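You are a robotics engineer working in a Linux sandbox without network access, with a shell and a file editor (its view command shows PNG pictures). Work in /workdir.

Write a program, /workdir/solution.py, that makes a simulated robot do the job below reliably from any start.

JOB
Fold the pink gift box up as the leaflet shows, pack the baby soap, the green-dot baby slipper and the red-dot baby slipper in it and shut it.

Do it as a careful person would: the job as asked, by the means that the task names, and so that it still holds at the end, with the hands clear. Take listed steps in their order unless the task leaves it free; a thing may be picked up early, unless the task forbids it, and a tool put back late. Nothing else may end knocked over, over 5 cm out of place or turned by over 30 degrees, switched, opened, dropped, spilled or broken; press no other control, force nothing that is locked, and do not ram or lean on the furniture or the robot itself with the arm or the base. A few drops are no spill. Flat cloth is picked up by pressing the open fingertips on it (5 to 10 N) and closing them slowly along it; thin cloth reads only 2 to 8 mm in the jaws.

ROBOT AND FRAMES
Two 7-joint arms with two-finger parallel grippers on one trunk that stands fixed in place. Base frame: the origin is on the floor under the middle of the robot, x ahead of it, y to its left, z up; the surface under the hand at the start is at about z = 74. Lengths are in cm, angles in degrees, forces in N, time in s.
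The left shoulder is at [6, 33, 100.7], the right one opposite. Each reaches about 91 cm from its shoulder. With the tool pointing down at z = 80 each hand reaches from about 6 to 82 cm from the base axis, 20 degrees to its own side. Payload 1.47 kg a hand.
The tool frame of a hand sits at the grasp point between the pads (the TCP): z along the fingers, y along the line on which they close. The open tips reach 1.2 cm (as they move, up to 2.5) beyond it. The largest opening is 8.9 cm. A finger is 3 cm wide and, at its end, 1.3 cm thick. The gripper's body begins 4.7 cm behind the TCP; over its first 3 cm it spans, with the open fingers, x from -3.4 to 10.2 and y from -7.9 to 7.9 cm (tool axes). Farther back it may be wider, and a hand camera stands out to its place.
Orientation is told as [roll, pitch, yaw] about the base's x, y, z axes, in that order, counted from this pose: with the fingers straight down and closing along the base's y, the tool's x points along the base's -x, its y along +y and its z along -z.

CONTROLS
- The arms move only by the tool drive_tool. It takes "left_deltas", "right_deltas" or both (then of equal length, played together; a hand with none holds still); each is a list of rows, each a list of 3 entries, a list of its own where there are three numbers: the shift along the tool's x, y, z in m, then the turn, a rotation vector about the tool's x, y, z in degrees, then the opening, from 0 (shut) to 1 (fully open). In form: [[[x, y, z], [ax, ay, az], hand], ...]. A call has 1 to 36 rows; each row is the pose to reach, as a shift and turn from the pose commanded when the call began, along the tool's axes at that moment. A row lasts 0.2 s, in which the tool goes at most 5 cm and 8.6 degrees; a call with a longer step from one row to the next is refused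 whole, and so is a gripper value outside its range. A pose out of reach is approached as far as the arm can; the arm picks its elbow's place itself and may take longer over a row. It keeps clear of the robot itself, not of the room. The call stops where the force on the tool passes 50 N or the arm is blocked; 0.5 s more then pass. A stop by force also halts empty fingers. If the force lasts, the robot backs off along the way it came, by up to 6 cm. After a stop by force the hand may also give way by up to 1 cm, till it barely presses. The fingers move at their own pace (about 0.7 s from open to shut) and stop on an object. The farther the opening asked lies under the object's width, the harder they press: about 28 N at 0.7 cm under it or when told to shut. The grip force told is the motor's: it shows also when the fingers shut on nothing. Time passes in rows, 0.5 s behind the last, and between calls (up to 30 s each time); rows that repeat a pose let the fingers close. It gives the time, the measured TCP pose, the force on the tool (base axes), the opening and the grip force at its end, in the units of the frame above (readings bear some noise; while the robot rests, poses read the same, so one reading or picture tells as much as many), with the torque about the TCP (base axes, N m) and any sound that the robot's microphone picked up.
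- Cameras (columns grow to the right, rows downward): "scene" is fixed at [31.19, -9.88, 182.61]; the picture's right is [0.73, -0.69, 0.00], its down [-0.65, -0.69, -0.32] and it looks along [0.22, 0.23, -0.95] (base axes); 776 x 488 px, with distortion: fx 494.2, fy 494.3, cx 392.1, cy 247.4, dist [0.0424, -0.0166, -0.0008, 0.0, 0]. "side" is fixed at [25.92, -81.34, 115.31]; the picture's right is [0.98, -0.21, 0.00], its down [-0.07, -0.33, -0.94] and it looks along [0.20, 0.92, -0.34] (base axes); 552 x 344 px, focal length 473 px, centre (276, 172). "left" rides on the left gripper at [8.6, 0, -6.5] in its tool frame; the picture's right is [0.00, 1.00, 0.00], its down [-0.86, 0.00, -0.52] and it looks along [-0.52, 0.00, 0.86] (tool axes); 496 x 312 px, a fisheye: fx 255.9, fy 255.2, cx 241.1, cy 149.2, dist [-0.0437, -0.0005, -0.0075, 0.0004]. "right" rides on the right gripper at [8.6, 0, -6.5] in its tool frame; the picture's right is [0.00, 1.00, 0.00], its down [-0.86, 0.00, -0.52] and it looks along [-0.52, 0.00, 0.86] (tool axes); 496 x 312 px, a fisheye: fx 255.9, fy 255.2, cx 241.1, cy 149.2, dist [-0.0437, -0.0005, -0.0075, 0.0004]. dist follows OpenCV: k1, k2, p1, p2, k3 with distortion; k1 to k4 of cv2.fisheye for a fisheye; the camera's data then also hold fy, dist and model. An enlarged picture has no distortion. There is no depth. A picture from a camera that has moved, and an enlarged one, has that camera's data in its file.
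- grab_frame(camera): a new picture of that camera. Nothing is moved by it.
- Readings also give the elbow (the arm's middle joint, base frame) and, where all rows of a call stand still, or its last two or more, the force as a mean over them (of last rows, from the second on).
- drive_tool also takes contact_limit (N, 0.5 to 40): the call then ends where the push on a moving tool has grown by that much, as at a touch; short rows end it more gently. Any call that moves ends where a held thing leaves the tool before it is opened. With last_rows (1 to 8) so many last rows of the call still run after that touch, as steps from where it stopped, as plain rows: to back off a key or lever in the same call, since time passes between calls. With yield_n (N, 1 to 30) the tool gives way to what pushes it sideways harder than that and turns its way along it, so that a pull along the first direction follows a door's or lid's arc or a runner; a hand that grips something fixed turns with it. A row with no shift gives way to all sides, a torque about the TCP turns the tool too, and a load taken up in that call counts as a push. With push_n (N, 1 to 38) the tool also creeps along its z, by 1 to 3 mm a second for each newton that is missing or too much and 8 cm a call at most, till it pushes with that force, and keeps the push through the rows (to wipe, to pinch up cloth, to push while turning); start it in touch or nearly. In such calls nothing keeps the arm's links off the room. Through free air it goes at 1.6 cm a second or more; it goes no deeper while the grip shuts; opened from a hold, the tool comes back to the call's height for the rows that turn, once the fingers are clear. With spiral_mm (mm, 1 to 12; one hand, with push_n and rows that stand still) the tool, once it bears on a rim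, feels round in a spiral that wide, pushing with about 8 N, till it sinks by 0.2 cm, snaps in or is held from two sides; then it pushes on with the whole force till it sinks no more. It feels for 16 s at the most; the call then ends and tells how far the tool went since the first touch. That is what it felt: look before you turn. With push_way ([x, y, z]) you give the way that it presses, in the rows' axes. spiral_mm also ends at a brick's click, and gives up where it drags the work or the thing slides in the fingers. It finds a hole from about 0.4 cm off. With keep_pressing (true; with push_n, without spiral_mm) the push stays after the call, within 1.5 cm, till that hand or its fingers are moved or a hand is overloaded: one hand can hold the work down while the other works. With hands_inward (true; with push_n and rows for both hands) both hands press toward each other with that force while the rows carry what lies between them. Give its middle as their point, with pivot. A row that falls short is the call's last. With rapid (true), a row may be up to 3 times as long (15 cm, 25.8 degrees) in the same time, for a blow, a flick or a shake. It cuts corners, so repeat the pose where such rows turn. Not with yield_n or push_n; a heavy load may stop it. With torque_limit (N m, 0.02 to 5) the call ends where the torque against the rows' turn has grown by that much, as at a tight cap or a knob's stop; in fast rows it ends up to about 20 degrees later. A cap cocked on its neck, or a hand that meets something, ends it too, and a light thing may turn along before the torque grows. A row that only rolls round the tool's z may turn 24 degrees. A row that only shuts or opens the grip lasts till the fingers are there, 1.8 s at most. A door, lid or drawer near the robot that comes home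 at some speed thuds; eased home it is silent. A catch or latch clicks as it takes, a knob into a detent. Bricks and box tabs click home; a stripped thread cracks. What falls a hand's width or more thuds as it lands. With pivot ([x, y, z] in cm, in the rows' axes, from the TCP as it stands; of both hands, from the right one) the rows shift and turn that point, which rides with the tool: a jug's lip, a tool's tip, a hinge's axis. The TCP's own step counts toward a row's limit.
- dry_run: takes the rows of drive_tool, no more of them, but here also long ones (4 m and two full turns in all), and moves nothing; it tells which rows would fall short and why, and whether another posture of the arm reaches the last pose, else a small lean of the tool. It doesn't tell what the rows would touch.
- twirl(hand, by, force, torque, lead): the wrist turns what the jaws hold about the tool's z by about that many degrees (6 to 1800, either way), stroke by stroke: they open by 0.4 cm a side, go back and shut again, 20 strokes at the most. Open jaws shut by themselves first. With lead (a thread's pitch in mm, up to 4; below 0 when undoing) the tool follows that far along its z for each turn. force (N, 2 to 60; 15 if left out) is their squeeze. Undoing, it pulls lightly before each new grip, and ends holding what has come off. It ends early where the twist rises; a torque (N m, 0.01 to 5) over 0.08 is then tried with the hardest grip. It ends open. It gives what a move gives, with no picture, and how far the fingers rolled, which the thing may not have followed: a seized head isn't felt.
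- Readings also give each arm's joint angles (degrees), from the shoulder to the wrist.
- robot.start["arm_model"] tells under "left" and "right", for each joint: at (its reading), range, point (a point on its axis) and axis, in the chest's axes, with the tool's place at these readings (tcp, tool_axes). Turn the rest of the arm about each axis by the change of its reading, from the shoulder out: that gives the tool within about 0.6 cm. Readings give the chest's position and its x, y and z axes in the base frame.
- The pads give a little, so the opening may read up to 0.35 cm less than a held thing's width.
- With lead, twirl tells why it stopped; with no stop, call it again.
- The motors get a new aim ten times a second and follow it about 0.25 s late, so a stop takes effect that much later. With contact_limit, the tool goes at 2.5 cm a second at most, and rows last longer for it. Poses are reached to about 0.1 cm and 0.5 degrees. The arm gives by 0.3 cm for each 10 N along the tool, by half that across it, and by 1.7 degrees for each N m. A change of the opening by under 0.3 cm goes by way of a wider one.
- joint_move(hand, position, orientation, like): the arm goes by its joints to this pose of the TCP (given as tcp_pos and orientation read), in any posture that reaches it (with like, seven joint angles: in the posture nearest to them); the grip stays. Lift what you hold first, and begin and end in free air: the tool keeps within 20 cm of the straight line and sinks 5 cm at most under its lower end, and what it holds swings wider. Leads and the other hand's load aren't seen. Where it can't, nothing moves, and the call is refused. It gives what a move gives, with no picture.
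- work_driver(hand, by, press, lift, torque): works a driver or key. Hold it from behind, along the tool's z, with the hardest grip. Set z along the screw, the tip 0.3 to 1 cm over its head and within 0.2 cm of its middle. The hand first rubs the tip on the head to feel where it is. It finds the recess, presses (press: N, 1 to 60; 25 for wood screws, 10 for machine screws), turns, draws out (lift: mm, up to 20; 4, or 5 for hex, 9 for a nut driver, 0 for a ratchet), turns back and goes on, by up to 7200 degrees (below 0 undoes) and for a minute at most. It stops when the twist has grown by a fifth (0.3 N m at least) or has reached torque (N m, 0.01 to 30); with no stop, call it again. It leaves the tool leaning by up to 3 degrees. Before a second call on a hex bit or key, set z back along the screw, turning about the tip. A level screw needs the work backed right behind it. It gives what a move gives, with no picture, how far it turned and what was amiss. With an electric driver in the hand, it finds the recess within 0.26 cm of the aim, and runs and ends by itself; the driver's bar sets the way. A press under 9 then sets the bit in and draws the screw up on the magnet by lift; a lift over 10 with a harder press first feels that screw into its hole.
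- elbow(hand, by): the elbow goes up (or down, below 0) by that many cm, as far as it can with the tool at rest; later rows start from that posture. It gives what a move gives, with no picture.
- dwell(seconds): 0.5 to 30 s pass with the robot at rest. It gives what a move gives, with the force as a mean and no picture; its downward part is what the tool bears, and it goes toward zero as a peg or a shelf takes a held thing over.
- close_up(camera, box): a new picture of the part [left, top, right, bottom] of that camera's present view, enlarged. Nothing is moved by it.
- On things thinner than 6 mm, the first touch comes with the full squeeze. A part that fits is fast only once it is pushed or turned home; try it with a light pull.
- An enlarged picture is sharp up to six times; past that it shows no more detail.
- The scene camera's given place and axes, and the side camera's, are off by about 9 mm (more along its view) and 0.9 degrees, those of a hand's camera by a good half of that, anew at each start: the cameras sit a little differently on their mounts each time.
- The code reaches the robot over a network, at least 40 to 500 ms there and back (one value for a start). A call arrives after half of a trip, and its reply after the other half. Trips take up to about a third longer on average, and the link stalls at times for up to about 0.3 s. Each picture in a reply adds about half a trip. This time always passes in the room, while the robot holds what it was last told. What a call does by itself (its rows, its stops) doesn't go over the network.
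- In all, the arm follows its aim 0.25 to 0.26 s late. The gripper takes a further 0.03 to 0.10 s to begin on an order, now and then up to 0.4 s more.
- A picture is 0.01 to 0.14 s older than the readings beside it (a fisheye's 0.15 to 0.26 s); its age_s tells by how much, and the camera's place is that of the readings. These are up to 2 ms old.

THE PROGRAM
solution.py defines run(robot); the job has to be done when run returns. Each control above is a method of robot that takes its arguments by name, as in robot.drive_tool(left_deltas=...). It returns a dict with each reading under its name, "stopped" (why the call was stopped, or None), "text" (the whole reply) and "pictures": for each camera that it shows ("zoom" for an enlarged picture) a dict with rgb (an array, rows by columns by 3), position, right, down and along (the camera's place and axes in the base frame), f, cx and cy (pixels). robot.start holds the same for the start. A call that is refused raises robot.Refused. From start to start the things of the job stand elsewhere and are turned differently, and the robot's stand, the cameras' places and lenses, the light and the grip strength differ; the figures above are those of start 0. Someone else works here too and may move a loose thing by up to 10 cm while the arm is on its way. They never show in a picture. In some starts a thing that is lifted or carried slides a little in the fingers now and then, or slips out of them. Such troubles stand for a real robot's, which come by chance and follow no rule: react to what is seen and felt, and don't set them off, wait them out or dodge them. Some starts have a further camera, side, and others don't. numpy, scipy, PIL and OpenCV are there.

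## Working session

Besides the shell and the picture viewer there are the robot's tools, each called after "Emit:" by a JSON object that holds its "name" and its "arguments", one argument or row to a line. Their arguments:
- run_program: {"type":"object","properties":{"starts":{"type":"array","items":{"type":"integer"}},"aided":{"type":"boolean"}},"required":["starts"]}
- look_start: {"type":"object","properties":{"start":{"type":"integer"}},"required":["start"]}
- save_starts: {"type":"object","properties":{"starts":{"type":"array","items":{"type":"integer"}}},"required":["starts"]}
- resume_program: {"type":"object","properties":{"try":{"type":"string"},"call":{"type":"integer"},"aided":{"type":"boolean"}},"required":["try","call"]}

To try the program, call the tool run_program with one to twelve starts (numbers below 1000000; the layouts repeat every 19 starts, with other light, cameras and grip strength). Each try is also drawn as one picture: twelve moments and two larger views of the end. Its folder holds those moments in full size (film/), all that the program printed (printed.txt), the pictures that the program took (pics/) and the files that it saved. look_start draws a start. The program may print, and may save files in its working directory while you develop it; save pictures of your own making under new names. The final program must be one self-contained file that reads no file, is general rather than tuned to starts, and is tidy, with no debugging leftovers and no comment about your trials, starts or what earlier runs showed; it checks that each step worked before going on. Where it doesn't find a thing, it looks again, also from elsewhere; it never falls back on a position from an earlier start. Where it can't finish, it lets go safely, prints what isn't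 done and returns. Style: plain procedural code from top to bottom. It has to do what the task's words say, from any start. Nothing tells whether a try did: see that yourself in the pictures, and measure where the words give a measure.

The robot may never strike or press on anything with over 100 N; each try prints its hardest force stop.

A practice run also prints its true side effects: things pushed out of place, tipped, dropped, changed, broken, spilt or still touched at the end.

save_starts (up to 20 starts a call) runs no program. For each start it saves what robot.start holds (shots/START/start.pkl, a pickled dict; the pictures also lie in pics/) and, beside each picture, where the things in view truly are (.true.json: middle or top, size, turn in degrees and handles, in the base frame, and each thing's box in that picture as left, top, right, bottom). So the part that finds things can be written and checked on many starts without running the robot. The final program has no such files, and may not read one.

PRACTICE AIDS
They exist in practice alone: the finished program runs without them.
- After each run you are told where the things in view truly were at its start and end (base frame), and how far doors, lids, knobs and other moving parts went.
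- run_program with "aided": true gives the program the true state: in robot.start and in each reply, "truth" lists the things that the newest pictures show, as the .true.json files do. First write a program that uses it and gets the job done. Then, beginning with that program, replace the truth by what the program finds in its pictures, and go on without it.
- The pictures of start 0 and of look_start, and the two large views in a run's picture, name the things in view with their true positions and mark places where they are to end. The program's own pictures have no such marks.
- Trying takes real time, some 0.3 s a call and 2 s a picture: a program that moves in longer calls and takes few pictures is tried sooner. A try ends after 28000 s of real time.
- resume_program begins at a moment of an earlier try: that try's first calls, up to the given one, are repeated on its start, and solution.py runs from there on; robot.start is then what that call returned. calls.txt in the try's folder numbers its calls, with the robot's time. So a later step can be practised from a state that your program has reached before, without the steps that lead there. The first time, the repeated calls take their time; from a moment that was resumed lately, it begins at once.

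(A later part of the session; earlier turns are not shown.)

View /workdir/v.png

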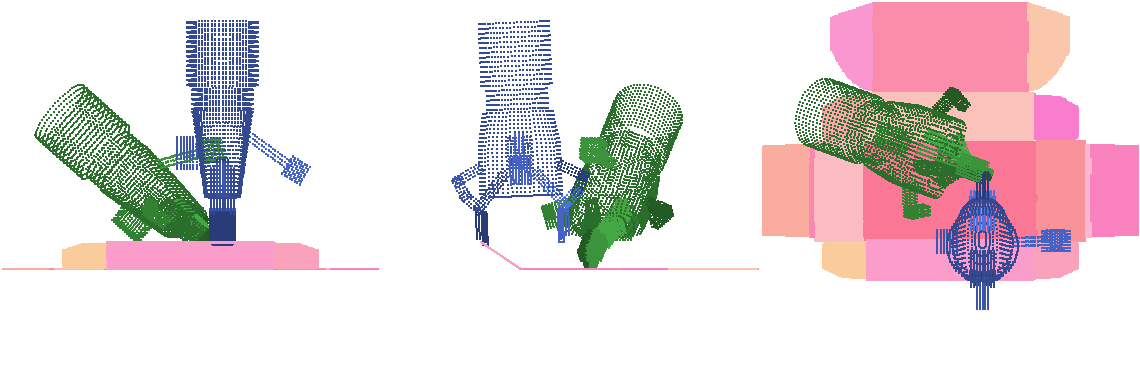

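```bash
cd /workdir; ls; ls dev runs | head -80; cat dev/core.py
```

```text
dev
m_right.png
m_scene.png
pics
runs
shots
solution.py
start0
v.png
dev:
core.py
e1.py
geo.py
lib0.py
lib1.py
show.py
t1.py
t2.py
util.py

runs:
002_start3
003_start5
004_start5
005_start10
006_start2
007_start2
008_start2
009_start2
010_start2
011_start2
012_start2
013_start2
014_start2
015_start2
016_start13
017_start10
018_start10
019_start10
020_start10
021_start10
022_start10
023_start10
024_start10
025_start10
026_start2
027_start10
from collections import namedtuple
from types import SimpleNamespace

import cv2
import numpy as np
from scipy.spatial.transform import Rotation

Pose = namedtuple("Pose", "p R width")
HANDS = ("left", "right")
UP = np.array([0.0, 0.0, 1.0])
DOWN = np.diag([-1.0, 1.0, -1.0])
OPEN = 8.9
CARD = 0.28
S = SimpleNamespace(robot=None, read={}, aim={}, table=74.0, box=None)


class Trouble(Exception):
    """A step of the job did not work."""


def vec(*values):
    return np.array(values, float)


def cs(degrees):
    return np.cos(np.radians(degrees)), np.sin(np.radians(degrees))


def turn(axis, degrees):
    axis = np.asarray(axis, float)
    return Rotation.from_rotvec(axis / np.linalg.norm(axis) * np.radians(degrees)).as_matrix()


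def axes(camera, lean=0.0, toward=0.0):
    """Tool axes: fingers down, camera at a bearing, then the wrist leant toward another bearing."""
    c, s = cs(camera)
    return turn((-cs(toward)[1], cs(toward)[0], 0), lean) @ np.array([[c, s, 0], [s, -c, 0], [0, 0, -1.0]])


def reach(width):
    """How far the fingertips stand out beyond the TCP at an opening."""
    return 1.25 + 5.5 * (np.sqrt(1 - (width / 11.15 - 0.1487) ** 2) - 0.7644)


def tip_at(point, R, width=0.0, finger=0):
    """Pose with the middle of the tips, or the inner tip edge of one finger (+1 or -1), at a point."""
    return Pose(np.asarray(point, float) - R @ vec(0, finger * width / 2, reach(width)), R, width)


TIP_SHAPE = np.array([(side * (1.1 + 0.45 * cs(a)[0]), y, 0.45 * (cs(a)[1] - 1)) for side in (-1, 1) for y in (0, 0.62)
                      for a in range(0, 91, 15)] + [(side * 0.6, 1.33, -0.8) for side in (-1, 1)])


def touching(point, normal, R, width=0.0, fingers=(-1, 1)):
    """Pose at which the fingertips just touch a face, given by a point on it and its outward normal."""
    shape = np.concatenate([TIP_SHAPE * (1, f, 1) + (0, f * width / 2, reach(width)) for f in fingers]) @ R.T
    depth = -shape @ np.asarray(normal, float)
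    weight = np.exp((depth - depth.max()) / 0.2)
    spot = weight @ shape / weight.sum()
    spot -= np.asarray(normal, float) * (depth.max() + spot @ normal)
    return Pose(np.asarray(point, float) - spot, R, width)


def shifted(pose, x=0.0, y=0.0, z=0.0):
    return Pose(pose.p + (x, y, z), pose.R, pose.width)


def mirrored(pose, side):
    """The pose as it is for side +1, or its mirror image across the box's middle for side -1."""
    return Pose(pose.p * (side, 1, 1), np.diag([side, 1, 1.0]) @ pose.R @ np.diag([1.0, side, 1]), pose.width)


def on_box(pose):
    """A pose given in the box's frame, in the base frame."""
    R = turn(UP, S.box[2])
    return Pose(vec(S.box[0], S.box[1], S.table) + R @ pose.p, R @ pose.R, pose.width)


def note(reply):
    if "time" in reply:
        S.read = {key: value for key, value in S.read.items() if "mean force" not in key}
        S.read.update({key: value for key, value in reply.items() if key != "pictures"})
    return reply


def measured(hand):
    R = Rotation.from_euler("xyz", S.read[hand + "_orientation"], degrees=True).as_matrix() @ DOWN
    return Pose(vec(*S.read[hand + "_tcp_pos"]), R, S.read[hand + "_width"])


def force(hand):
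    return vec(*S.read.get(hand + "_mean force", S.read[hand + "_contact_force"]))


def angle_between(a, b):
    return np.degrees(Rotation.from_matrix(a.T @ b).magnitude())


def blend(a, b, share):
    rotation = Rotation.from_matrix(a.R.T @ b.R).as_rotvec()
    return Pose(a.p + (b.p - a.p) * share, a.R @ Rotation.from_rotvec(rotation * share).as_matrix(), b.width)


def drive(ways, step=3.5, swing=7.5, rest=0, **options):
    """Lead the hands through lists of poses in the base frame, by at most step cm and swing degrees a row."""
    rows = {hand: [] for hand in ways}
    here = {hand: S.aim[hand] for hand in ways}
    for i in range(max(len(way) for way in ways.values())):
        there = {hand: way[min(i, len(way) - 1)] for hand, way in ways.items()}
        count = max(max(np.linalg.norm(there[h].p - here[h].p) / step, angle_between(here[h].R, there[h].R) / swing) for h in ways)
        count = max(1, int(np.ceil(count - 1e-6)))
        for hand in ways:
            rows[hand] += [blend(here[hand], there[hand], (k + 1) / count) for k in range(count)]
        here = there
    rows = {hand: way + way[-1:] * rest for hand, way in rows.items()}
    total = len(next(iter(rows.values())))
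    for part in np.array_split(np.arange(total), -(-total // 36)):
        deltas = {}
        for hand in ways:
            p, R, _ = S.aim[hand]
            deltas[hand + "_deltas"] = [[(R.T @ (row.p - p) / 100).tolist(), Rotation.from_matrix(R.T @ row.R).as_rotvec(degrees=True).tolist(),
                                         float(np.clip(row.width / OPEN, 0, 1))] for row in (rows[hand][i] for i in part)]
        reply = note(S.robot.drive_tool(**deltas, **options))
        short = [key for key in reply if "out of reach" in key]
        for hand in HANDS:
            if hand in ways:
                S.aim[hand] = rows[hand][part[-1]]
            if (reply["stopped"] and (hand in ways or hand in reply["stopped"])) or any(key.startswith(hand) for key in short):
                S.aim[hand] = measured(hand)._replace(width=S.aim[hand].width)
        if reply["stopped"] or short:
            return reply["stopped"] or reply[short[0]]
    return None


def move(hand, poses, **options):
    """Lead one hand through poses given in the box's frame."""
    poses = [poses] if isinstance(poses, Pose) else poses
    stopped = drive({hand: [on_box(pose) for pose in poses]}, **options)
    if stopped:
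        raise Trouble(f"the {hand} hand was stopped: {stopped}")


def arm_chain(hand, joints):
    """The tool's place and axes, and a point on and the direction of each joint's axis."""
    model = S.robot.start["arm_model"][hand] if "arm_model" in S.robot.start else S.model[hand]
    R, t, points, directions = np.eye(3), vec(*S.read["chest position"]), [], []
    for axis, point, change in zip(model["axis"], model["point"], np.asarray(joints) - model["at"]):
        points.append(R @ point + t)
        directions.append(R @ axis)
        step = turn(axis, change)
        R, t = R @ step, t + R @ (point - step @ point)
    return R @ model["tcp"] + t, R @ np.array(model["tool_axes"]).T, np.array(points), np.array(directions)


def posture(hand, pose):
    """Joint angles that reach a pose with the elbow up."""
    side = 1 if hand == "right" else -1
    wrist = pose.p - 22 * pose.R[:, 2] - vec(6, -33 * side, 0)
    limits = vec(170, 112, 170, 178, 170, 172, 170)
    found = []
    for roll in (0, 110, -110):
        joints = vec(side * np.degrees(np.arctan2(wrist[1], wrist[0])), 0, 0, 90, 0, 80, roll)
        for i in range(50):
            p, R, points, directions = arm_chain(hand, joints)
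            error = np.r_[pose.p - p, 20 * Rotation.from_matrix(pose.R @ R.T).as_rotvec()]
            J = np.r_[np.cross(directions, p - points).T, 20 * directions.T]
            change = np.degrees(J.T @ np.linalg.solve(J @ J.T + 0.5 * np.eye(6), error))
            if i < 42:
                free = np.linalg.svd(J)[2][-1]
                change -= 0.3 * free * (free @ (vec(0, 0, 1, 0, 0.15, 0, 0) * joints))
            joints = np.clip(joints + change * min(1, 15 / (np.abs(change).max() + 1e-9)), -limits, limits)
        found.append((100 * np.linalg.norm(error) + np.abs(joints) @ (0, 0, 1, 0, 0.2, 0, 0.1), joints))
    return min(found, key=lambda entry: entry[0])[1]


def swing_to(hand, pose):
    """Go by the joints to a pose in the base frame, with the elbow up."""
    angles = Rotation.from_matrix(pose.R @ DOWN.T).as_euler("xyz", degrees=True)
    reply = note(S.robot.joint_move(hand=hand, position=pose.p.tolist(), orientation=angles.tolist(), like=posture(hand, pose).tolist()))
    S.aim[hand] = (measured(hand) if reply["stopped"] else pose)._replace(width=S.aim[hand].width)
    if reply["stopped"]:
        raise Trouble(f"the {hand} arm was stopped: {reply['stopped']}")


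def press(hand, pose, newtons):
    """Come down on the card at a touching pose and press it to the table without pulling it sideways."""
    move(hand, [shifted(pose, z=1.0), shifted(pose, z=0.2)], step=1.5)
    target, offset = on_box(pose), vec(0, 0, -0.4)
    for last in (False, False, True):
        stopped = drive({hand: [shifted(target, *offset)]}, step=0.3, rest=2)
        if stopped:
            raise Trouble(f"the {hand} hand was stopped: {stopped}")
        push = force(hand)
        if not last:
            offset += (push[0] / 16, push[1] / 16, np.clip((push[2] - newtons) / 22, -0.6, 0.6))
```

```bash
cd /workdir; cat dev/geo.py; cat dev/lib1.py
```

```text
import numpy as np, cv2
from scipy.spatial import cKDTree
from core import *
from PIL import Image
def mir(P,s): return [(s*x,y) for x,y in P]
def panels():
    L=[('floor',None,None,None,[(-10.83,-6.15),(10.83,-6.15),(10.83,6.15),(-10.83,6.15)]),
       ('front','floor',(0,-6.15),(-1,0),[(-10.5,-6.15),(10.5,-6.15),(10.5,-12.24),(-10.5,-12.24)]),
       ('back','floor',(0,6.15),(1,0),[(-10.5,6.15),(10.5,6.15),(10.5,12.24),(-10.5,12.24)]),
       ('lid','back',(0,12.24),(1,0),[(-9.7,12.24),(9.7,12.24),(9.7,24.2),(-9.7,24.2)]),
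       ('tuck','lid',(0,24.2),(1,0),[(-9.25,24.2),(9.25,24.2),(9.25,27.6),(8.6,29.0),(7.1,29.66),(-7.1,29.66),(-8.6,29.0),(-9.25,27.6)])]
    ear=[(10.5,6.47),(15.65,6.47),(16,6.85),(16,10.4),(13.6,11.8),(10.5,12.03)]
    for s,n in ((1,'R'),(-1,'L')):
        L+=[(n+'bear','back',(s*10.5,0),(0,-s),mir(ear,s)),(n+'fear','front',(s*10.5,0),(0,-s),[(s*x,-y) for x,y in ear]),
            (n+'wing','lid',(s*9.7,0),(0,-s),mir([(9.7,12.4),(10.8,12.65),(12,13.4),(13.1,14.5),(14.1,16),(14.9,17.5),(14.9,21.7),(9.7,23.5)],s)),
            (n+'outer','floor',(s*10.83,0),(0,-s),mir([(10.83,-6.28),(16.92,-6.28),(16.92,6.28),(10.83,6.28)],s)),
            (n+'top',n+'outer',(s*16.92,0),(0,-s),mir([(16.92,-5.85),(17.6,-5.85),(17.6,5.85),(16.92,5.85)],s)),
            (n+'inner',n+'top',(s*17.6,0),(0,-s),mir([(17.6,-5.85),(23.5,-5.55),(23.5,5.55),(17.6,5.85)],s))]
    return L
PAN=panels()
def frames(ang):
    T={}
    for n,par,p,a,P in PAN:
        if par is None:
            R=turn((1,0,0),-ang.get('tilt',0)); c=vec(0,6.15,0); T[n]=(R,c-R@c+vec(0,0,0.14)); continue
        R0,t0=T[par]; R=turn((*a,0),ang.get(n,0)); c=vec(*p,0); T[n]=(R0@R,t0+R0@(c-R@c))
    return T
def boxpts(c,h,R=np.eye(3),d=0.35):
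    g=[np.linspace(-x,x,max(2,int(2*x/d)+1)) for x in h]; P=np.stack(np.meshgrid(*g,indexing='ij'),-1).reshape(-1,3)
    P=P[(np.abs(np.abs(P)-h)<1e-9).any(1)]; return P@R.T+c
def link(a,b,hx,r):
    a=vec(0,*a); b=vec(0,*b); d=b-a; l=np.linalg.norm(d); d/=l
    return boxpts((a+b)/2,vec(hx,r,l/2+r*0.7),np.c_[vec(1,0,0),np.cross(d,vec(1,0,0)),d])
_c={}
def hand(w):
    w=round(w,1)
    if w in _c: return _c[w]
    r=reach(w); H={}
    for s,n in ((1,'+'),(-1,'-')):
        p=boxpts(vec(0,s*(w/2+0.31),r-2.05),vec(1.55,0.31,2.05),d=0.2); k=(np.abs(p[:,0])>1.1)&(p[:,2]>r-0.45)&(np.hypot(np.abs(p[:,0])-1.1,p[:,2]-r+0.45)>0.46)
        H['pad'+n]=np.r_[p[~k],boxpts(vec(0,s*(w/2+0.97),r-2.45),vec(0.8,0.36,1.65),d=0.25)]
        H['link'+n]=np.r_[link((s*(w/2+0.9),r-4.6),(s*(w/2+2.5),r-6.2),0.7,0.62),link((s*(w/2+0.9),r-4.6),(s*2.0,-7.5),1.4,0.55)]
        H['knuckle'+n]=np.r_[link((s*5.2,-8.3),(s*7.9,-6.9),0.7,0.55),link((s*7.9,-6.9),(s*7.0,-5.0),0.7,0.55)]
    B=[]; t=np.radians(np.arange(0,360,6))
    for z in np.arange(-4.7,-15.6,-0.5):
        hx=2.2+(-4.7-z)/10.8*1.6; hy=5.1-max(0,-z-11)*0.17; e=4-(-4.7-z)/10.8*1.5
        k=(np.abs(np.cos(t))**e+np.abs(np.sin(t))**e)**(-1/e)
        for f in ([1] if z<-4.8 else [0.2,0.4,0.6,0.8,1]): B.append(np.c_[f*hx*k*np.cos(t),f*hy*k*np.sin(t),t*0+z])
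    for z in np.arange(-15.6,-27,-0.6): B.append(np.c_[(3.8+(z<-18.5)*0.6)*np.cos(t),(3.8+(z<-18.5)*0.6)*np.sin(t),t*0+z])
    H['body']=np.concatenate(B)
    H['sbox']=boxpts(vec(-4.45,0,-10.1),vec(1.2,1.4,1.9))
    Rc=turn((0,1,0),-31)
    H['cam']=np.r_[boxpts(vec(9.2,0,-7.9),vec(1.25,1.25,1.25),Rc),boxpts(vec(5.9,0,-10.3),vec(3,0.5,0.5),turn((0,1,0),-36))]
    _c[w]=H; return H
def cloud(pose): return {k:v@pose.R.T+pose.p for k,v in hand(pose.width).items()}
def polydist(P,poly):
    poly=np.array(poly,float); a=poly; b=np.roll(poly,-1,0); d=b-a
    t=np.clip(((P[:,None,:2]-a)*d).sum(-1)/(d*d).sum(-1),0,1); q=np.linalg.norm(P[:,None,:2]-a-t[...,None]*d,axis=-1).min(1)
    c=d[:,0]*(P[:,None,1]-a[:,1])-d[:,1]*(P[:,None,0]-a[:,0]); ins=(c>=0).all(1)|(c<=0).all(1)
    return np.hypot(np.where(ins,0,q),np.maximum(np.abs(P[:,2])-0.14,0))
def check(ang,left=None,right=None,lim=0.9,hlim=2.0,tag=''):
    T=frames(ang); out=[]; C={h:cloud(p) for h,p in (('L',left),('R',right)) if p is not None}
    for h,c in C.items():
        for k,P in c.items():
            if P[:,2].min()<lim and not k.startswith('pad') or P[:,2].min()<-0.05: out.append(f"{h}.{k}/table {P[:,2].min():.1f}")
            for n,_,_,_,poly in PAN:
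                R,t=T[n]; Q=(P-t)@R; Q=Q[np.abs(Q[:,2])<lim+0.2]
                if len(Q):
                    d=polydist(Q,poly).min()
                    if d<(0.3 if k.startswith('pad') else lim): out.append(f"{h}.{k}/{n} {d:.1f}")
    if len(C)==2:
        best=min((cKDTree(P).query(Q)[0].min(),k,m) for k,P in C['L'].items() for m,Q in C['R'].items())
        if best[0]<hlim: out.append(f"HANDS {best[1]}/{best[2]} {best[0]:.1f}")
    print(tag,'; '.join(out))
def draw(ang,left=None,right=None,views=((0,0),(90,0),(0,90)),c=(0,0,10),sc=8,size=380):
    T=frames(ang); ims=[]; pts=[]; col=[]
    for i,(n,_,_,_,poly) in enumerate(PAN):
        poly=np.array(poly); g=np.stack(np.meshgrid(np.arange(poly[:,0].min(),poly[:,0].max(),0.15),np.arange(poly[:,1].min(),poly[:,1].max(),0.15)),-1).reshape(-1,2); g=np.c_[g,g[:,0]*0]
        g=g[polydist(g,poly)==0]; R,t=T[n]; pts.append(g@R.T+t); col.append(np.tile(vec(250,120+(i*37)%90,150+(i*53)%70),(len(g),1)))
    for p,k in ((left,vec(60,150,60)),(right,vec(70,100,200))):
        if p is not None:
            for j,(m,P) in enumerate(cloud(p).items()): pts.append(P); col.append(np.tile(k*(0.6+0.13*(j%5)),(len(P),1)))
    P=np.concatenate(pts)-c; col=np.concatenate(col).clip(0,255)
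    for az,el in views:
        Q=P@turn(UP,az)@turn((1,0,0),-el); o=np.argsort(-Q[:,1]); im=np.full((size,size,3),255,np.uint8)
        u=(size/2+Q[o,0]*sc).astype(int); v=(size/2-Q[o,2]*sc).astype(int); k=(u>1)&(v>1)&(u<size-2)&(v<size-2)
        uu=(u[k,None]+[0,1,0,1]).ravel(); vv=(v[k,None]+[0,0,1,1]).ravel(); im[vv,uu]=np.repeat(col[o][k],4,0)
        ims.append(im)
    return np.concatenate(ims,1)
def save(rows): Image.fromarray(np.concatenate(rows,0)).save('/workdir/v.png')
def axes(camera, lean=0.0, toward=0.0):
    c, s = np.cos(np.radians(camera)), np.sin(np.radians(camera))
    t = np.radians(toward)
    return rot((-np.sin(t), np.cos(t), 0), lean) @ np.array([[c, s, 0], [s, -c, 0], [0, 0, -1.0]])
def at(p, R, off=(0, 0, 2.47), w=0.0):
    """tool point `off` goes to p; p and R in the box frame"""
    return (W(*(np.asarray(p, float) - R @ np.asarray(off, float))), S["B"][1] @ R, w / 8.9)
_a = np.radians(np.arange(0, 91, 15))
PAD = np.array([(sx * (1.15 + 0.4 * np.cos(a)), y, -0.4 + 0.4 * np.sin(a)) for sx in (-1, 1) for y in (0, 0.6) for a in _a] + [(sx * 0.8, 1.3, -0.7) for sx in (-1, 1)])
def tips(w=0.0, sides=(-1, 1)):
    return np.concatenate([PAD * [1, s, 1] + [0, s * w / 2, reach(w)] for s in sides])
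def touch(p, n, R, w=0.0, sides=(-1, 1), soft=0.15):
    """the fingertip's part that stands out farthest against n lies at p"""
    P = tips(w, sides); d = -(P @ R.T) @ np.asarray(n, float)
    k = np.exp((d - d.max()) / soft); c = (k @ P) / k.sum()
    c = c - R.T @ np.asarray(n, float) * (d.max() + (R @ c) @ np.asarray(n, float))
    return at(p, R, c, w)
def cs(a): return np.cos(np.radians(a)), np.sin(np.radians(a))
def dry(h, pose):
    p0, R0, _ = S["cmd"][h]; p, R, o = pose
    r = S["robot"].dry_run(**{h + "_deltas": [[(R0.T @ (p - p0) / 100).tolist(), np.degrees(Rot.from_matrix(R0.T @ R).as_rotvec()).tolist(), float(o)]]})
    return r["text"]
def F(h): return (S["B"][1].T @ np.array(S["last"].get(h + "_mean force", S["last"][h + "_contact_force"]))).round(1)
def raised(pose, dz): return (pose[0] + A(0, 0, dz), pose[1], pose[2])
def look(cam="scene", P=(0, 0, 3), half=18):
    zoom_at(cam, W(*P), half)
def allang(): return " ".join(f"{k.replace('left ','L').replace('right ','R').replace(' wall','').replace(' ','_')}={v['now']:.0f}" for k, v in sorted(S["truth"].items()) if "now" in v and abs(v["now"]) > 0.5)
def boxpose():
    b = S["truth"]["pink gift box"]; return (b["centre"], b["yaw"], b["tilt"])
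def ready(h, pose):
    """turn the hand to the pose's axes on its own side of the table"""
    side = 1 if h == "left" else -1
    p = A(45, 22 * side, 100)
    place(h, (p, pose[1], pose[2]))
def force(h): return np.array(S["last"].get(h + "_mean force", S["last"][h + "_contact_force"]), float)
def press(h, pose, want=22.0):
    """pose just touches; press down with about `want` N and without a sideways pull"""
    p, R, o = pose
    go(**{h: [(p + A(0, 0, 1.0), R, o), (p + A(0, 0, 0.1), R, o)]}, quiet=True)
    d = A(0, 0, -0.45)
    for i in range(3):
        go(**{h: (p + d, R, o)}, step=0.5, hold=2, quiet=True)
        f = force(h)
        if i < 2: d = d + A(f[0] / 16, f[1] / 16, np.clip((f[2] - want) / 26, -0.6, 0.6))
    S["cmd"][h] = (p + d, R, o)
    print("  press", h, F(h), "d", d, "moved", measured(h)[0] - p)
```

```bash
cd /workdir; cat dev/lib0.py; cat dev/show.py; cat dev/util.py; cat dev/e1.py
```

```text
import numpy as np, cv2, time
from scipy.spatial.transform import Rotation as Rot
from PIL import Image
np.set_printoptions(precision=2, suppress=True, linewidth=200)
DOWN = np.diag([-1.0, 1.0, -1.0])
HANDS = ("left", "right")
S = {"cmd": {}, "truth": {}}
def rpy(r=0, p=0, y=0):
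    return Rot.from_euler("xyz", [r, p, y], degrees=True).as_matrix() @ DOWN
def rot(axis, deg):
    a = np.asarray(axis, float)
    return Rot.from_rotvec(a / np.linalg.norm(a) * np.radians(deg)).as_matrix()
def note(r):
    if "left_tcp_pos" in r or "right_tcp_pos" in r:
        for h in HANDS: S.setdefault("last", {}).pop(h + "_mean force", None)
        S.setdefault("last", {}).update({k: v for k, v in r.items() if k not in ("pictures",)})
    for t in (r.get("truth") or []):
        S["truth"][t["name"].replace("pink gift box ", "")] = t
    return r
def measured(h):
    r = S["last"]
    return np.array(r[h + "_tcp_pos"], float), rpy(*r[h + "_orientation"])
def init(robot):
    S["robot"] = robot
    note(robot.start)
    for h in HANDS:
        p, R = measured(h)
        S["cmd"][h] = (p, R, min(1.0, max(0.0, S["last"][h + "_width"] / 8.9)))
def between(a, b, t):
    w = Rot.from_matrix(a[1].T @ b[1]).as_rotvec()
    return a[0] + (b[0] - a[0]) * t, a[1] @ Rot.from_rotvec(w * t).as_matrix(), b[2]
def go(left=None, right=None, step=3.0, turn=7.0, hold=0, quiet=False, **kw):
    ways = {h: w for h, w in (("left", left), ("right", right)) if w is not None}
    ways = {h: ([w] if isinstance(w, tuple) else list(w)) for h, w in ways.items()}
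    n = max(len(w) for w in ways.values())
    rows = {h: [] for h in ways}
    cur = {h: S["cmd"][h] for h in ways}
    for i in range(n):
        nxt = {h: w[min(i, len(w) - 1)] for h, w in ways.items()}
        k = 1
        for h in ways:
            d = np.linalg.norm(nxt[h][0] - cur[h][0])
            a = np.degrees(Rot.from_matrix(cur[h][1].T @ nxt[h][1]).magnitude())
            k = max(k, int(np.ceil(max(d / step, a / turn) - 1e-6)))
        for h in ways:
            rows[h] += [between(cur[h], nxt[h], (j + 1) / k) for j in range(k)]
        cur = nxt
    for h in ways:
        rows[h] += [rows[h][-1]] * hold
    total = len(next(iter(rows.values())))
    for i in range(0, total, 36):
        args = {}
        for h in ways:
            p0, R0, _ = S["cmd"][h]
            args[h + "_deltas"] = [[(R0.T @ (p - p0) / 100).tolist(), np.degrees(Rot.from_matrix(R0.T @ R).as_rotvec()).tolist(), float(o)] for p, R, o in rows[h][i:i + 36]]
        t0 = time.time()
        r = note(S["robot"].drive_tool(**args, **kw))
        for h in ways:
            want = rows[h][i:i + 36][-1]
            p, R = measured(h)
            err = np.linalg.norm(p - want[0]); ang = np.degrees(Rot.from_matrix(R.T @ want[1]).magnitude())
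            if r["stopped"] or any(k.startswith(h) and "out of reach" in k for k in r) or "push_n" in kw:
                S["cmd"][h] = (p, R, want[2])
            else:
                S["cmd"][h] = want
            if not quiet or r["stopped"] or err > 1.5:
                print(f"  t={r['time']:.1f} {h} p={p} err={p-want[0]} ang={ang:.1f} F={np.array(r[h+'_contact_force'])} w={r[h+'_width']} stop={r['stopped']}")
        for k, v in r.items():
            if "out of reach" in k or "sound" in k or "heard" in k: print("  !!", k, v)
        if r["stopped"]:
            break
    return r
def angles(tag=""):
    print(tag, {k: round(v["now"]) for k, v in sorted(S["truth"].items()) if "now" in v}, S["truth"].get("pink gift box", {}).get("centre"), S["truth"].get("pink gift box", {}).get("yaw"), S["truth"].get("pink gift box", {}).get("tilt"))
def snap(cam):
    return note(S["robot"].grab_frame(camera=cam))["pictures"][cam]
def zoom(cam, box):
    return note(S["robot"].close_up(camera=cam, box=[int(b) for b in box]))["pictures"]["zoom"]
def project(pic, P):
    P=np.asarray(P,float)-np.asarray(pic['position'],float)
    x=P@np.asarray(pic['right']); y=P@np.asarray(pic['down']); z=P@np.asarray(pic['along'])
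    f=pic['f']; fy=pic.get('fy',f); m=pic.get('model'); d=pic.get('dist')
    if m=='fisheye':
        r=np.hypot(x,y)+1e-9; t=np.arctan2(r,z); td=t*(1+d[0]*t**2+d[1]*t**4+d[2]*t**6+d[3]*t**8)
        u=x/r*td; v=y/r*td
    else:
        u=x/z; v=y/z
        if m=='radial':
            r2=np.minimum(u*u+v*v,1.5); k=1+d[0]*r2+d[1]*r2**2+d[4]*r2**3
            u,v=u*k+2*d[2]*u*v+d[3]*(r2+2*u*u), v*k+d[2]*(r2+2*v*v)+2*d[3]*u*v
    return np.stack([f*u+pic['cx'],fy*v+pic['cy']],-1)
def zoom_at(cam, P, half):
    pic = S["robot"].start["pictures"][cam] if cam in ("scene","side") and cam in S["robot"].start.get("pictures",{}) else S.setdefault("pic_"+cam, None) or snap(cam)
    if cam in ("scene","side"): S["pic_"+cam]=pic
    c = project(pic, P); d = np.linalg.norm(np.asarray(P)-pic["position"]); h = half*pic["f"]/d
    H,W = pic["rgb"].shape[:2]
    return zoom(cam,[max(0,c[0]-h*1.5),max(0,c[1]-h),min(W,c[0]+h*1.5),min(H,c[1]+h)])
def A(*a): return np.array(a,float)
def fk(h, q):
    m = S["model"][h]
    R = np.eye(3); t = np.zeros(3); pts = []; axs = []
    for a, p, d in zip(m["axis"], m["point"], np.asarray(q) - m["at"]):
        a = np.asarray(a, float); a = a / np.linalg.norm(a); p = np.asarray(p, float)
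        pts.append(R @ p + t); axs.append(R @ a)
        K = np.array([[0, -a[2], a[1]], [a[2], 0, -a[0]], [-a[1], a[0], 0]]); th = np.radians(d)
        Rj = np.eye(3) + np.sin(th) * K + (1 - np.cos(th)) * K @ K
        t = R @ (p - Rj @ p) + t; R = R @ Rj
    c = S["chest"]
    return R @ np.array(m["tcp"]) + t + c, R @ np.array(m["tool_axes"]).T, np.array(pts) + c, np.array(axs)
def ik(h, p, R, q0, pref=None, iters=60):
    q = np.array(q0, float); rng = np.array(S["model"][h]["range"])
    for i in range(iters):
        t, Rt, pts, axs = fk(h, q)
        e = np.r_[p - t, 20 * Rot.from_matrix(R @ Rt.T).as_rotvec()]
        J = np.r_[np.cross(axs, t - pts).T, 20 * axs.T]
        Ji = J.T @ np.linalg.inv(J @ J.T + 0.5 * np.eye(6))
        dq = np.degrees(Ji @ e)
        if pref is not None and i < iters - 8:
            n = np.linalg.svd(J)[2][-1]
            dq += 0.3 * n * (n @ (np.array([0, 0, 1, 0, 0.15, 0, 0]) * (pref - q)))
        dq *= min(1, 15 / (np.abs(dq).max() + 1e-9))
        q = np.clip(q + dq, rng[:, 0] + 3, rng[:, 1] - 3)
    return q, np.linalg.norm(e)
def jmove(h, p, R, like=None):
    o = Rot.from_matrix(R @ DOWN.T).as_euler("xyz", degrees=True)
    kw = {} if like is None else {"like": [float(v) for v in like]}
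    r = note(S["robot"].joint_move(hand=h, position=[float(v) for v in p], orientation=o.tolist(), **kw))
    S["cmd"][h] = (np.array(p, float), R, S["cmd"][h][2])
    if r['stopped']: print(f"  t={r['time']:.1f} jmove {h} err={measured(h)[0]-p} q={r[h+'_joint angles']} stop={r['stopped']}")
    return r
_init = init
def init(robot):
    _init(robot)
    if "arm_model" in robot.start:
        S["model"] = robot.start["arm_model"]
    S["chest"] = np.array(robot.start["chest position"], float)
def boxframe():
    b = S["truth"]["pink gift box"]
    S["B"] = (A(b["centre"][0], b["centre"][1], 74.0), rot([0, 0, 1], b["yaw"]))
def W(x, y, z): return S["B"][0] + S["B"][1] @ A(x, y, z)
def tool(z, y):
    """tool axes from the finger direction and the closing line, both in the box frame"""
    z = A(*z) / np.linalg.norm(z); y = A(*y); y = y - z * (y @ z); y /= np.linalg.norm(y)
    return S["B"][1] @ np.c_[np.cross(y, z), y, z]
def tip(p, R, o=0.0, off=(0, 0, 2.47)):
    return (W(*p) - R @ A(*off), R, o)
def posture(h, p, R, swivel=0):
    best = None
    sgn = 1 if h == "right" else -1
    sh = S["chest"] + S["model"][h]["point"][0]
    w = p - 20 * R[:, 2] - sh
    az = sgn * np.degrees(np.arctan2(w[1], w[0]))
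    for j7 in (0, 110, -110):
        q, e = ik(h, p, R, [az, 0, swivel, 80, 0, 80, j7], pref=A(0, 0, swivel, 0, 0, 0, 0))
        c = e * 100 + abs(q[2] - swivel) + 0.2 * abs(q[4]) + 0.1 * abs(q[6])
        if best is None or c < best[0]: best = (c, q, e)
    return best[1]
def place(h, pose, swivel=0):
    q = posture(h, pose[0], pose[1], swivel)
    jmove(h, pose[0], pose[1], q)
def toolx(z, x):
    z = A(*z) / np.linalg.norm(z); x = A(*x); x = x - z * (x @ z); x /= np.linalg.norm(x)
    return S["B"][1] @ np.c_[x, np.cross(z, x), z]
def inbox(h, off=(0,0,2.47)):
    p, R = measured(h)
    return S["B"][1].T @ (p + R @ A(*off) - S["B"][0])
def ang(*names):
    return " ".join(f"{n}={S['truth'][n]['now']}" for n in names if n in S["truth"])
def wait(s):
    return note(S["robot"].dwell(seconds=s))
def mforce(h):
    return S["B"][1].T @ np.array(S["last"].get(h + "_mean force"))
def reach(w):
    return 1.25 + 5.5 * (np.sqrt(1 - (w / 11.15 - 0.1487) ** 2) - 0.7644)
def pad(p, R, w, side, out=0.0, dx=0.0):
    """pose that puts the tip of one pad (side = +1: the finger on the tool's +y) at p"""
    return (W(*p) - R @ A(dx, side * (w / 2 + out), reach(w)), R, w / 8.9)
def st(h):
    L = S["last"]
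    return f"F={mforce(h)} w={L[h+'_width']} g={L[h+'_gripper_force']} T={S['B'][1].T@np.array(L[h+'_ft_torque'])}"
import sys,glob; sys.path.insert(0,'/workdir/dev')
from util import *
d=sorted(glob.glob('/workdir/runs/*'))[-1] if len(sys.argv)<2 or sys.argv[1]=='-' else sorted(glob.glob('/workdir/runs/'+sys.argv[1]+'*'))[-1]
pat=sys.argv[2] if len(sys.argv)>2 else 'zoom'
cols=int(sys.argv[3]) if len(sys.argv)>3 else 3
sc=float(sys.argv[4]) if len(sys.argv)>4 else 1.0
fs=[f for f in sorted(glob.glob(d+'/pics/*.png')) if any(p in f.split('/')[-1] for p in pat.split(',')) and not f.split('/')[-1].startswith('000')]
if len(sys.argv)>5: fs=eval('fs['+sys.argv[5]+']')
ims=[]
for f in fs:
    i=np.array(Image.open(f).convert('RGB')).astype(float); i=(255*(i/max(np.percentile(i,99),1)).clip(0,1)**0.75).astype(np.uint8)
    i=cv2.resize(i,None,fx=sc,fy=sc,interpolation=cv2.INTER_AREA); cv2.putText(i,f.split('/')[-1][:-4],(3,14),0,0.45,(255,255,0),1); ims.append(i)
montage(ims,cols,'/workdir/v.png'); print(d,len(ims))
import numpy as np, cv2, pickle, json, glob
from PIL import Image
def project(pic, P):
    P=np.asarray(P,float)-np.asarray(pic['position'],float)
    x=P@np.asarray(pic['right']); y=P@np.asarray(pic['down']); z=P@np.asarray(pic['along'])
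    f=pic['f']; fy=pic.get('fy',f); m=pic.get('model'); d=pic.get('dist')
    if m=='fisheye':
        r=np.hypot(x,y)+1e-9; t=np.arctan2(r,z); td=t*(1+d[0]*t**2+d[1]*t**4+d[2]*t**6+d[3]*t**8)
        td=np.where(t>1.35,50,td)
        u=x/r*td; v=y/r*td
    else:
        z=np.where(z<1e-3,1e-3,z)
        u=x/z; v=y/z
        if m=='radial':
            r2=np.minimum(u*u+v*v,1.5); k=1+d[0]*r2+d[1]*r2**2+d[4]*r2**3
            u,v=u*k+2*d[2]*u*v+d[3]*(r2+2*u*u), v*k+d[2]*(r2+2*v*v)+2*d[3]*u*v
    return np.stack([f*u+pic['cx'],fy*v+pic['cy']],-1)
def ortho(pic,x0,x1,y0,y1,res,z=74.0):
    xs=np.arange(x1,x0,-res); ys=np.arange(y1,y0,-res)
    X,Y=np.meshgrid(xs,ys,indexing='ij')
    uv=project(pic,np.stack([X,Y,np.full_like(X,z)],-1)).astype(np.float32)
    return cv2.remap(pic['rgb'],uv[...,0]-0.5,uv[...,1]-0.5,cv2.INTER_LINEAR)
def load(i): return pickle.load(open(f'/workdir/shots/{i}/start.pkl','rb'))
def truth(i):
    T={}
    for f in glob.glob(f'/workdir/shots/{i}/pics/*.true.json'):
        for t in json.load(open(f))['things']: T[t['name']]=t
    return T
def loadpic(png):
    p=json.load(open(png[:-4]+'.json')); p['rgb']=np.array(Image.open(png).convert('RGB')); return p
def montage(ims,cols,path):
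    h=max(i.shape[0] for i in ims); w=max(i.shape[1] for i in ims); rows=(len(ims)+cols-1)//cols
    M=np.zeros((rows*h,cols*w,3),np.uint8)
    for k,i in enumerate(ims): M[(k//cols)*h:(k//cols)*h+i.shape[0],(k%cols)*w:(k%cols)*w+i.shape[1]]=i
    Image.fromarray(M).save(path)
import pickle
def run(robot):
    init(robot); boxframe(); out=[]
    place('right',(A(45,-35,110),rpy(0,0,180),0))
    p=A(45,-20,100); c=np.array(robot.start['pictures']['side']['position'])
    d=p+A(0,0,6)-c; d/=np.linalg.norm(d); z=A(0,0,-1); z=z-d*(z@d); z/=np.linalg.norm(z)
    for name,x in (('front',-d),('side',np.cross(z,d)*np.sign(np.cross(z,d)[0]))):
        R=np.c_[x,np.cross(z,x),z]
        for o in (0,1):
            go(right=(p,R,o),hold=5,quiet=True)
            out.append((name,o,measured('right'),zoom_at('side',p+A(0,0,8),14)))
    go(right=(A(45,-40,110),rpy(0,0,180),1),quiet=True)
    for P in ((-12,-3),(12,-3),(0,18),(0,5)):
        R=axes(90,31,-90); h=26 if P!=(0,5) else 40
        pose=at((P[0],P[1],h),R,(8.6,0,-6.5),8.9)
        if P==(-12,-3): place('left',pose)
        go(left=pose,hold=3,quiet=True)
        out.append(('blank',0,None,snap('left'))); out.append(('blankz',0,None,zoom('left',[70,0,412,215])))
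    pickle.dump((out,S['B']),open('hand.pkl','wb'))
```

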